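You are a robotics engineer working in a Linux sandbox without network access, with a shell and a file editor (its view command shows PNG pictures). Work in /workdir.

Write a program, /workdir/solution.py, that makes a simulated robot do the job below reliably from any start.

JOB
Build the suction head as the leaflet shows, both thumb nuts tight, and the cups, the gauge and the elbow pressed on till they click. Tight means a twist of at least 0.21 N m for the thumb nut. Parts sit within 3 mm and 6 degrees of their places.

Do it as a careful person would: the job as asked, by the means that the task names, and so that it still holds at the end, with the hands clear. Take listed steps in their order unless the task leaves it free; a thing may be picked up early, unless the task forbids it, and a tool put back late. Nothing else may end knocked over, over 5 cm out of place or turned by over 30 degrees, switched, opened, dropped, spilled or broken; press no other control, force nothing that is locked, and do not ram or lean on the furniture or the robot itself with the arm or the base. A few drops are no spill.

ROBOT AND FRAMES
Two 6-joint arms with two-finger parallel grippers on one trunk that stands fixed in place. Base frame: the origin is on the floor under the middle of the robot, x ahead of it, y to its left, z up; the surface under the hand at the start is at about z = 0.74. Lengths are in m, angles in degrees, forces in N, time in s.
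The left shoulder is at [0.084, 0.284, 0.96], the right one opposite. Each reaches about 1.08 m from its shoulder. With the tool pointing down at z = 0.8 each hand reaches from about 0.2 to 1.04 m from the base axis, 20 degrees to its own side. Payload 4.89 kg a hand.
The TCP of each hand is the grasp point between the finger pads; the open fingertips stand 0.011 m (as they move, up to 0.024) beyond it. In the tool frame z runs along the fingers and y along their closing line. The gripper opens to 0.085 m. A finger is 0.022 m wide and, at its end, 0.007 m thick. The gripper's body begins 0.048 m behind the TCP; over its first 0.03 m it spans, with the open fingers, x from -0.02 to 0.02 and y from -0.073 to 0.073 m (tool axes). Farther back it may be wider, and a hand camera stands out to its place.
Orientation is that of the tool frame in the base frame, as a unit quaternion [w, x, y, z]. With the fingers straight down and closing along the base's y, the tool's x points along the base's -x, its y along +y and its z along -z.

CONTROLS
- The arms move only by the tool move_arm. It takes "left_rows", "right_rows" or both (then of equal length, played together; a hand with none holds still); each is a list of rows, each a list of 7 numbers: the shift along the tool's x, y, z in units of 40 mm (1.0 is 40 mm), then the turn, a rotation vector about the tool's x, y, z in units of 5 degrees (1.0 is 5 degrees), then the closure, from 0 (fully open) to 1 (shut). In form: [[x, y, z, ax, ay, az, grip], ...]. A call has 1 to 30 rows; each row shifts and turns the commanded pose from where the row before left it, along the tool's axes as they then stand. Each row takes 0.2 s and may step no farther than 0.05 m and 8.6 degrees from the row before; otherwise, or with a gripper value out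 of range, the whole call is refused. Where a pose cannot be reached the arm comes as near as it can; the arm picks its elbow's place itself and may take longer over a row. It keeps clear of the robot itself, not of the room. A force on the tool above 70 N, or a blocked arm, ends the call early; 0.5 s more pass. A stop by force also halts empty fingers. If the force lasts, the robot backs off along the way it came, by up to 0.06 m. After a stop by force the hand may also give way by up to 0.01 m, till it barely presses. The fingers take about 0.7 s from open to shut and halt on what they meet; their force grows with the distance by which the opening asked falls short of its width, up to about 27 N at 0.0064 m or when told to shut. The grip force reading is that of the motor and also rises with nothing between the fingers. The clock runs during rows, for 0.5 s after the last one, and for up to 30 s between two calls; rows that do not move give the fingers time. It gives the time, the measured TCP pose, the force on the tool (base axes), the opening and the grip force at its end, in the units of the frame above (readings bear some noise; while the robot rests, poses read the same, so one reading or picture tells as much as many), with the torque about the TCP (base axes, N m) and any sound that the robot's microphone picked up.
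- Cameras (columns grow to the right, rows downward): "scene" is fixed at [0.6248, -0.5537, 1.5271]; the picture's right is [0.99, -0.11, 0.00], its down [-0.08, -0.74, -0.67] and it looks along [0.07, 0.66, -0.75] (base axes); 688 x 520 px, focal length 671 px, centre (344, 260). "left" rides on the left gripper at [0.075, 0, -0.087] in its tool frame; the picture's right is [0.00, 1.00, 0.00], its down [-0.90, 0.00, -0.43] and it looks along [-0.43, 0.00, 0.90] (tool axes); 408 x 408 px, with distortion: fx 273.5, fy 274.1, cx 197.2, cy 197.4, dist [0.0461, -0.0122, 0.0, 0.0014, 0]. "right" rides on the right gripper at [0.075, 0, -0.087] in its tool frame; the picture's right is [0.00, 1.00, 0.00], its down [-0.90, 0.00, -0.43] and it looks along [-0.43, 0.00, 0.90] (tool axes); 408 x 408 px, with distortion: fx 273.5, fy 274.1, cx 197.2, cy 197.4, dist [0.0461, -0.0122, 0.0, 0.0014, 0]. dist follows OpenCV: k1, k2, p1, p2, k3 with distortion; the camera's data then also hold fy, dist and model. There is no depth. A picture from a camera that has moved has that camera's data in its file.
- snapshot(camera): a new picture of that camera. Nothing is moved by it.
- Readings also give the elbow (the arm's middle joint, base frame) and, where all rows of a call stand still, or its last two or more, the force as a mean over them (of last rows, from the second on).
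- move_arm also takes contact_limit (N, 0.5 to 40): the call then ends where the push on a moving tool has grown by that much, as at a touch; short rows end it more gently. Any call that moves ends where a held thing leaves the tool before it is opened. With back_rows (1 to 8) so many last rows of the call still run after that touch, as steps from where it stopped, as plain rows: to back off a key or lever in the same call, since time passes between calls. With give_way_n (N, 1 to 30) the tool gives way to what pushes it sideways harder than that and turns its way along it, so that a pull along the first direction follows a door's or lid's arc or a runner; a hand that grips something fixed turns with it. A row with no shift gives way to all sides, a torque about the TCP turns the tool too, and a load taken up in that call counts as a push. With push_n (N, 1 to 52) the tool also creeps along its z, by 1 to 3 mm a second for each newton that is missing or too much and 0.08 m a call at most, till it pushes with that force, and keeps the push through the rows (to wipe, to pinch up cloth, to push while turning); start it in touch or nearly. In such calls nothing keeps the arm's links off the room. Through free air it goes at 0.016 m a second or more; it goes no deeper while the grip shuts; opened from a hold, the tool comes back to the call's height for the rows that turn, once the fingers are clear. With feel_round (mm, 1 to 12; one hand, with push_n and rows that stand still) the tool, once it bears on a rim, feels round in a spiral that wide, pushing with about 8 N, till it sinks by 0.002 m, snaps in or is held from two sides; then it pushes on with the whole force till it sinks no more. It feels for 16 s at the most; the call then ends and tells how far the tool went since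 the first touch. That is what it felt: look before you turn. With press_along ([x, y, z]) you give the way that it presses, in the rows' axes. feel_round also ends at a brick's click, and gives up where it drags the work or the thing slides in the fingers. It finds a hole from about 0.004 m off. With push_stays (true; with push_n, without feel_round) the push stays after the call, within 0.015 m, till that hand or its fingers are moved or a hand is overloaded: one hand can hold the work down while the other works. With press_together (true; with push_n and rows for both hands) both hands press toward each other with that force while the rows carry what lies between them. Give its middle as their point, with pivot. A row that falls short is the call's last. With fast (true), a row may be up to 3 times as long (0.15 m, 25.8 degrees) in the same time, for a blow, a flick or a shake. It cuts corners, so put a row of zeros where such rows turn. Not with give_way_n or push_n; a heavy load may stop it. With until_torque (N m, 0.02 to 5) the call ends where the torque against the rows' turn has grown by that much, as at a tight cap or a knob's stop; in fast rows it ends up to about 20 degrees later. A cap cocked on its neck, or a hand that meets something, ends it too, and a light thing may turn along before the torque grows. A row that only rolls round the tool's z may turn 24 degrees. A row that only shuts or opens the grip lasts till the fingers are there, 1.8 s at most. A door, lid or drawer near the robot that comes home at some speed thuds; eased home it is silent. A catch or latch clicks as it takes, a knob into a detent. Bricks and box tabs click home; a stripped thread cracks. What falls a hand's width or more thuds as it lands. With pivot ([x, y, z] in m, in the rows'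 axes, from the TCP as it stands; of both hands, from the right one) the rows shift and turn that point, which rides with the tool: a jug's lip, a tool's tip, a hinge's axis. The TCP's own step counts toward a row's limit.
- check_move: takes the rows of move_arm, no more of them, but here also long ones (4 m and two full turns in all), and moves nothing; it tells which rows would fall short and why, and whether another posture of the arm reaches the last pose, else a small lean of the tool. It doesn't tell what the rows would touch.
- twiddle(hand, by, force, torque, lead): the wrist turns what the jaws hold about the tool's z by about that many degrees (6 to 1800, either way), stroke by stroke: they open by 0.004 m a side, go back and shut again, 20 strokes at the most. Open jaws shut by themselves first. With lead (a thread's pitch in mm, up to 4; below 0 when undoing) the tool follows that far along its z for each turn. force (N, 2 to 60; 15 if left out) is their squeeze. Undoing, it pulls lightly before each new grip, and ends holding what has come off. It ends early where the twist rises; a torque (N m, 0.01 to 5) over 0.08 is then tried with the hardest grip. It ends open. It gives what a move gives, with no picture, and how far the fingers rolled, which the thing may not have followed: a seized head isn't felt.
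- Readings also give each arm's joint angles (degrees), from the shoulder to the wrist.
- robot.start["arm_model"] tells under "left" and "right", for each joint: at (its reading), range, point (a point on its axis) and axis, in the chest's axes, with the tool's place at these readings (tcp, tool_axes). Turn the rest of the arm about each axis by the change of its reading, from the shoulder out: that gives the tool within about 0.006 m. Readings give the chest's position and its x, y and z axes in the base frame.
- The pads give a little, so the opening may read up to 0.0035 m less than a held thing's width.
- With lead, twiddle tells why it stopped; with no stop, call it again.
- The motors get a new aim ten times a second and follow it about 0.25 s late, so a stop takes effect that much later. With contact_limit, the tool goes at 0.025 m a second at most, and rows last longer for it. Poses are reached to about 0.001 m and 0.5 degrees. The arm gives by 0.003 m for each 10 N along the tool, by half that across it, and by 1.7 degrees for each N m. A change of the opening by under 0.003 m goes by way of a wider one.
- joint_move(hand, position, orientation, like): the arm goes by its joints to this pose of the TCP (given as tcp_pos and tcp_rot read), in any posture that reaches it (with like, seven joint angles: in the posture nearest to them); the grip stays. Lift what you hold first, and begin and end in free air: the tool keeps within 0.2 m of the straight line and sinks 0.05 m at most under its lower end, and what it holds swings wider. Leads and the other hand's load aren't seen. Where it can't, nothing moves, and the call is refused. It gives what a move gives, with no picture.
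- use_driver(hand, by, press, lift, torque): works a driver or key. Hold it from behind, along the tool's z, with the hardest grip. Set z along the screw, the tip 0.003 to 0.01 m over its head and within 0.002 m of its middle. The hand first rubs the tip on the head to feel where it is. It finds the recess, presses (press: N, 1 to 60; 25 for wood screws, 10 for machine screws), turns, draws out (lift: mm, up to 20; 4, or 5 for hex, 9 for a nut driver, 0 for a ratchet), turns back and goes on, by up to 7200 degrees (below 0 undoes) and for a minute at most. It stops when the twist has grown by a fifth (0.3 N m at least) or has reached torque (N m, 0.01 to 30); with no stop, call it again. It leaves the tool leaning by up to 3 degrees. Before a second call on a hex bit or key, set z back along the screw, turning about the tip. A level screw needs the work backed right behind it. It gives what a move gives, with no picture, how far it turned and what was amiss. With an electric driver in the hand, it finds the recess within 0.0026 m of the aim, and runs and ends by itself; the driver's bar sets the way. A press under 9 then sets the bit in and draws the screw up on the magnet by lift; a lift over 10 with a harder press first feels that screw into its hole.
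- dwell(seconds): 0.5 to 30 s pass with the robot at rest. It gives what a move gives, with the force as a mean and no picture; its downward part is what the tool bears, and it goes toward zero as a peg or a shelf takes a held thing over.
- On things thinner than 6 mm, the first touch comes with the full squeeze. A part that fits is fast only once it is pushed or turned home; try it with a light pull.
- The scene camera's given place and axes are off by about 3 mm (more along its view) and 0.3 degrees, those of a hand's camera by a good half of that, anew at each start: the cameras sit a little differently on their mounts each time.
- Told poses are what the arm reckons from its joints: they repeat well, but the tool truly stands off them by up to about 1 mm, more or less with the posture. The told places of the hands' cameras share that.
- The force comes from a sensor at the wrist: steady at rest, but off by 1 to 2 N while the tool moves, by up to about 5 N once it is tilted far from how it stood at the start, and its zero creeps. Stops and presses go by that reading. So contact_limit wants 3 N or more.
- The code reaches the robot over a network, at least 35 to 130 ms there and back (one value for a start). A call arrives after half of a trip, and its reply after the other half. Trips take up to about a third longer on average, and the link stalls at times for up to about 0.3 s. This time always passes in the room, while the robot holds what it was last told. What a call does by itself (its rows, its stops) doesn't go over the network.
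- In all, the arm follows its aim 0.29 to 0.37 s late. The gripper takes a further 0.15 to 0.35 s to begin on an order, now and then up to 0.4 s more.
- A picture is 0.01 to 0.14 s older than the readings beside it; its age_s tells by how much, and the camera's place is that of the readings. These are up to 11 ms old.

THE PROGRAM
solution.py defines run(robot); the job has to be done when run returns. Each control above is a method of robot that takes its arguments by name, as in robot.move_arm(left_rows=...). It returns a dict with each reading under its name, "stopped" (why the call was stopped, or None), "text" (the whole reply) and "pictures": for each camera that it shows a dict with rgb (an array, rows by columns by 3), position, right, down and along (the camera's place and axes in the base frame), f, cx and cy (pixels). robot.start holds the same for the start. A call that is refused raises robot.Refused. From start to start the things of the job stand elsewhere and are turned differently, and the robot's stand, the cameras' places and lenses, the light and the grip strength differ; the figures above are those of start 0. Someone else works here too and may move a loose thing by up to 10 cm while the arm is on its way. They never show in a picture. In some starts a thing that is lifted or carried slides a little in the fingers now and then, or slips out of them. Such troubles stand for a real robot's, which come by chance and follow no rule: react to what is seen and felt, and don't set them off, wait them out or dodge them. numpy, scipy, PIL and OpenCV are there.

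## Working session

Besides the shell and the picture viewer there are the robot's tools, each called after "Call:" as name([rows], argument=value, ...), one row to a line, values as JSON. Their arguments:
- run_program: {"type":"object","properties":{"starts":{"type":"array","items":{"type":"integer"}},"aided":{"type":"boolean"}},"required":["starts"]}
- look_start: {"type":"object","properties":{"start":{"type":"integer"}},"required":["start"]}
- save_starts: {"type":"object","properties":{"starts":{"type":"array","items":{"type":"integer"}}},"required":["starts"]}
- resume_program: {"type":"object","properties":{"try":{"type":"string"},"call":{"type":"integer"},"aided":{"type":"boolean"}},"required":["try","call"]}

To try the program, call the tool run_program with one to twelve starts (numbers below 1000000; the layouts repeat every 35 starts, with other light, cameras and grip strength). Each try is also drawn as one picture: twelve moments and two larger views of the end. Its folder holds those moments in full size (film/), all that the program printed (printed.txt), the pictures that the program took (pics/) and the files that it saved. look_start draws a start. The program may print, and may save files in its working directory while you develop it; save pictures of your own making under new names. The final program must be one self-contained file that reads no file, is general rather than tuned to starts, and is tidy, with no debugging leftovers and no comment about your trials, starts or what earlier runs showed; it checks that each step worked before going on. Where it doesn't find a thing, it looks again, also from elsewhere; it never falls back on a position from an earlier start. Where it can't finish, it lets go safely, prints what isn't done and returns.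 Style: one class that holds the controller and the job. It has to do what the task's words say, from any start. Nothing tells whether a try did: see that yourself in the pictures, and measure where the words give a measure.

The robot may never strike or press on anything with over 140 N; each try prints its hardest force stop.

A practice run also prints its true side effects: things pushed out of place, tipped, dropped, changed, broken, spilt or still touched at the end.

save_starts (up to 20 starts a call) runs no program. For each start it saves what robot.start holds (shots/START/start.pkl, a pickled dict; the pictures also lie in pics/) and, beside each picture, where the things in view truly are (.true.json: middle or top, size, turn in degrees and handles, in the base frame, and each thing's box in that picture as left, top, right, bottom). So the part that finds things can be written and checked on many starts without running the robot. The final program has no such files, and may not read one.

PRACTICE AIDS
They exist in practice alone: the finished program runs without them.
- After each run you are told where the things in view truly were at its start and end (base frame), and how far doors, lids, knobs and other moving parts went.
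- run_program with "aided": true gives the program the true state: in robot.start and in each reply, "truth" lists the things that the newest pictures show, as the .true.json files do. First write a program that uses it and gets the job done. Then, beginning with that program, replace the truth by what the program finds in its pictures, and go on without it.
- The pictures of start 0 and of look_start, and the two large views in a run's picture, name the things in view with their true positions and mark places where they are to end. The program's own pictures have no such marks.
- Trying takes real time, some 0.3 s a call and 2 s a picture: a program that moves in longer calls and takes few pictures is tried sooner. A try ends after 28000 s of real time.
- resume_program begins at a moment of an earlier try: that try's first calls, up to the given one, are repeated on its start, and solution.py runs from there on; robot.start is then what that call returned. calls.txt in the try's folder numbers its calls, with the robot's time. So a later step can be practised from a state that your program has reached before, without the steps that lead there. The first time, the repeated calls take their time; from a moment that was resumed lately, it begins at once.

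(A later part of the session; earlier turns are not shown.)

```bash
cd /workdir && cmp solution.py runs/033_start117/solution.py && echo "solution.py is the tested file"; grep -c "is built" runs/033_start*/printed.txt; grep -v "is built" runs/033_start*/printed.txt
```

```text
solution.py is the tested file
runs/033_start106/printed.txt:1
runs/033_start107/printed.txt:1
runs/033_start108/printed.txt:1
runs/033_start109/printed.txt:1
runs/033_start110/printed.txt:1
runs/033_start111/printed.txt:1
runs/033_start112/printed.txt:1
runs/033_start113/printed.txt:1
runs/033_start114/printed.txt:1
runs/033_start115/printed.txt:1
runs/033_start116/printed.txt:1
runs/033_start117/printed.txt:1
runs/033_start108/printed.txt:Trying again: the nut slipped out of the fingers.
runs/033_start108/printed.txt:Trying again: the nut is not on its seat.
runs/033_start110/printed.txt:Trying again: no sleeve is where it was last seen.
runs/033_start111/printed.txt:Trying again: no nut is where it was last seen.
```

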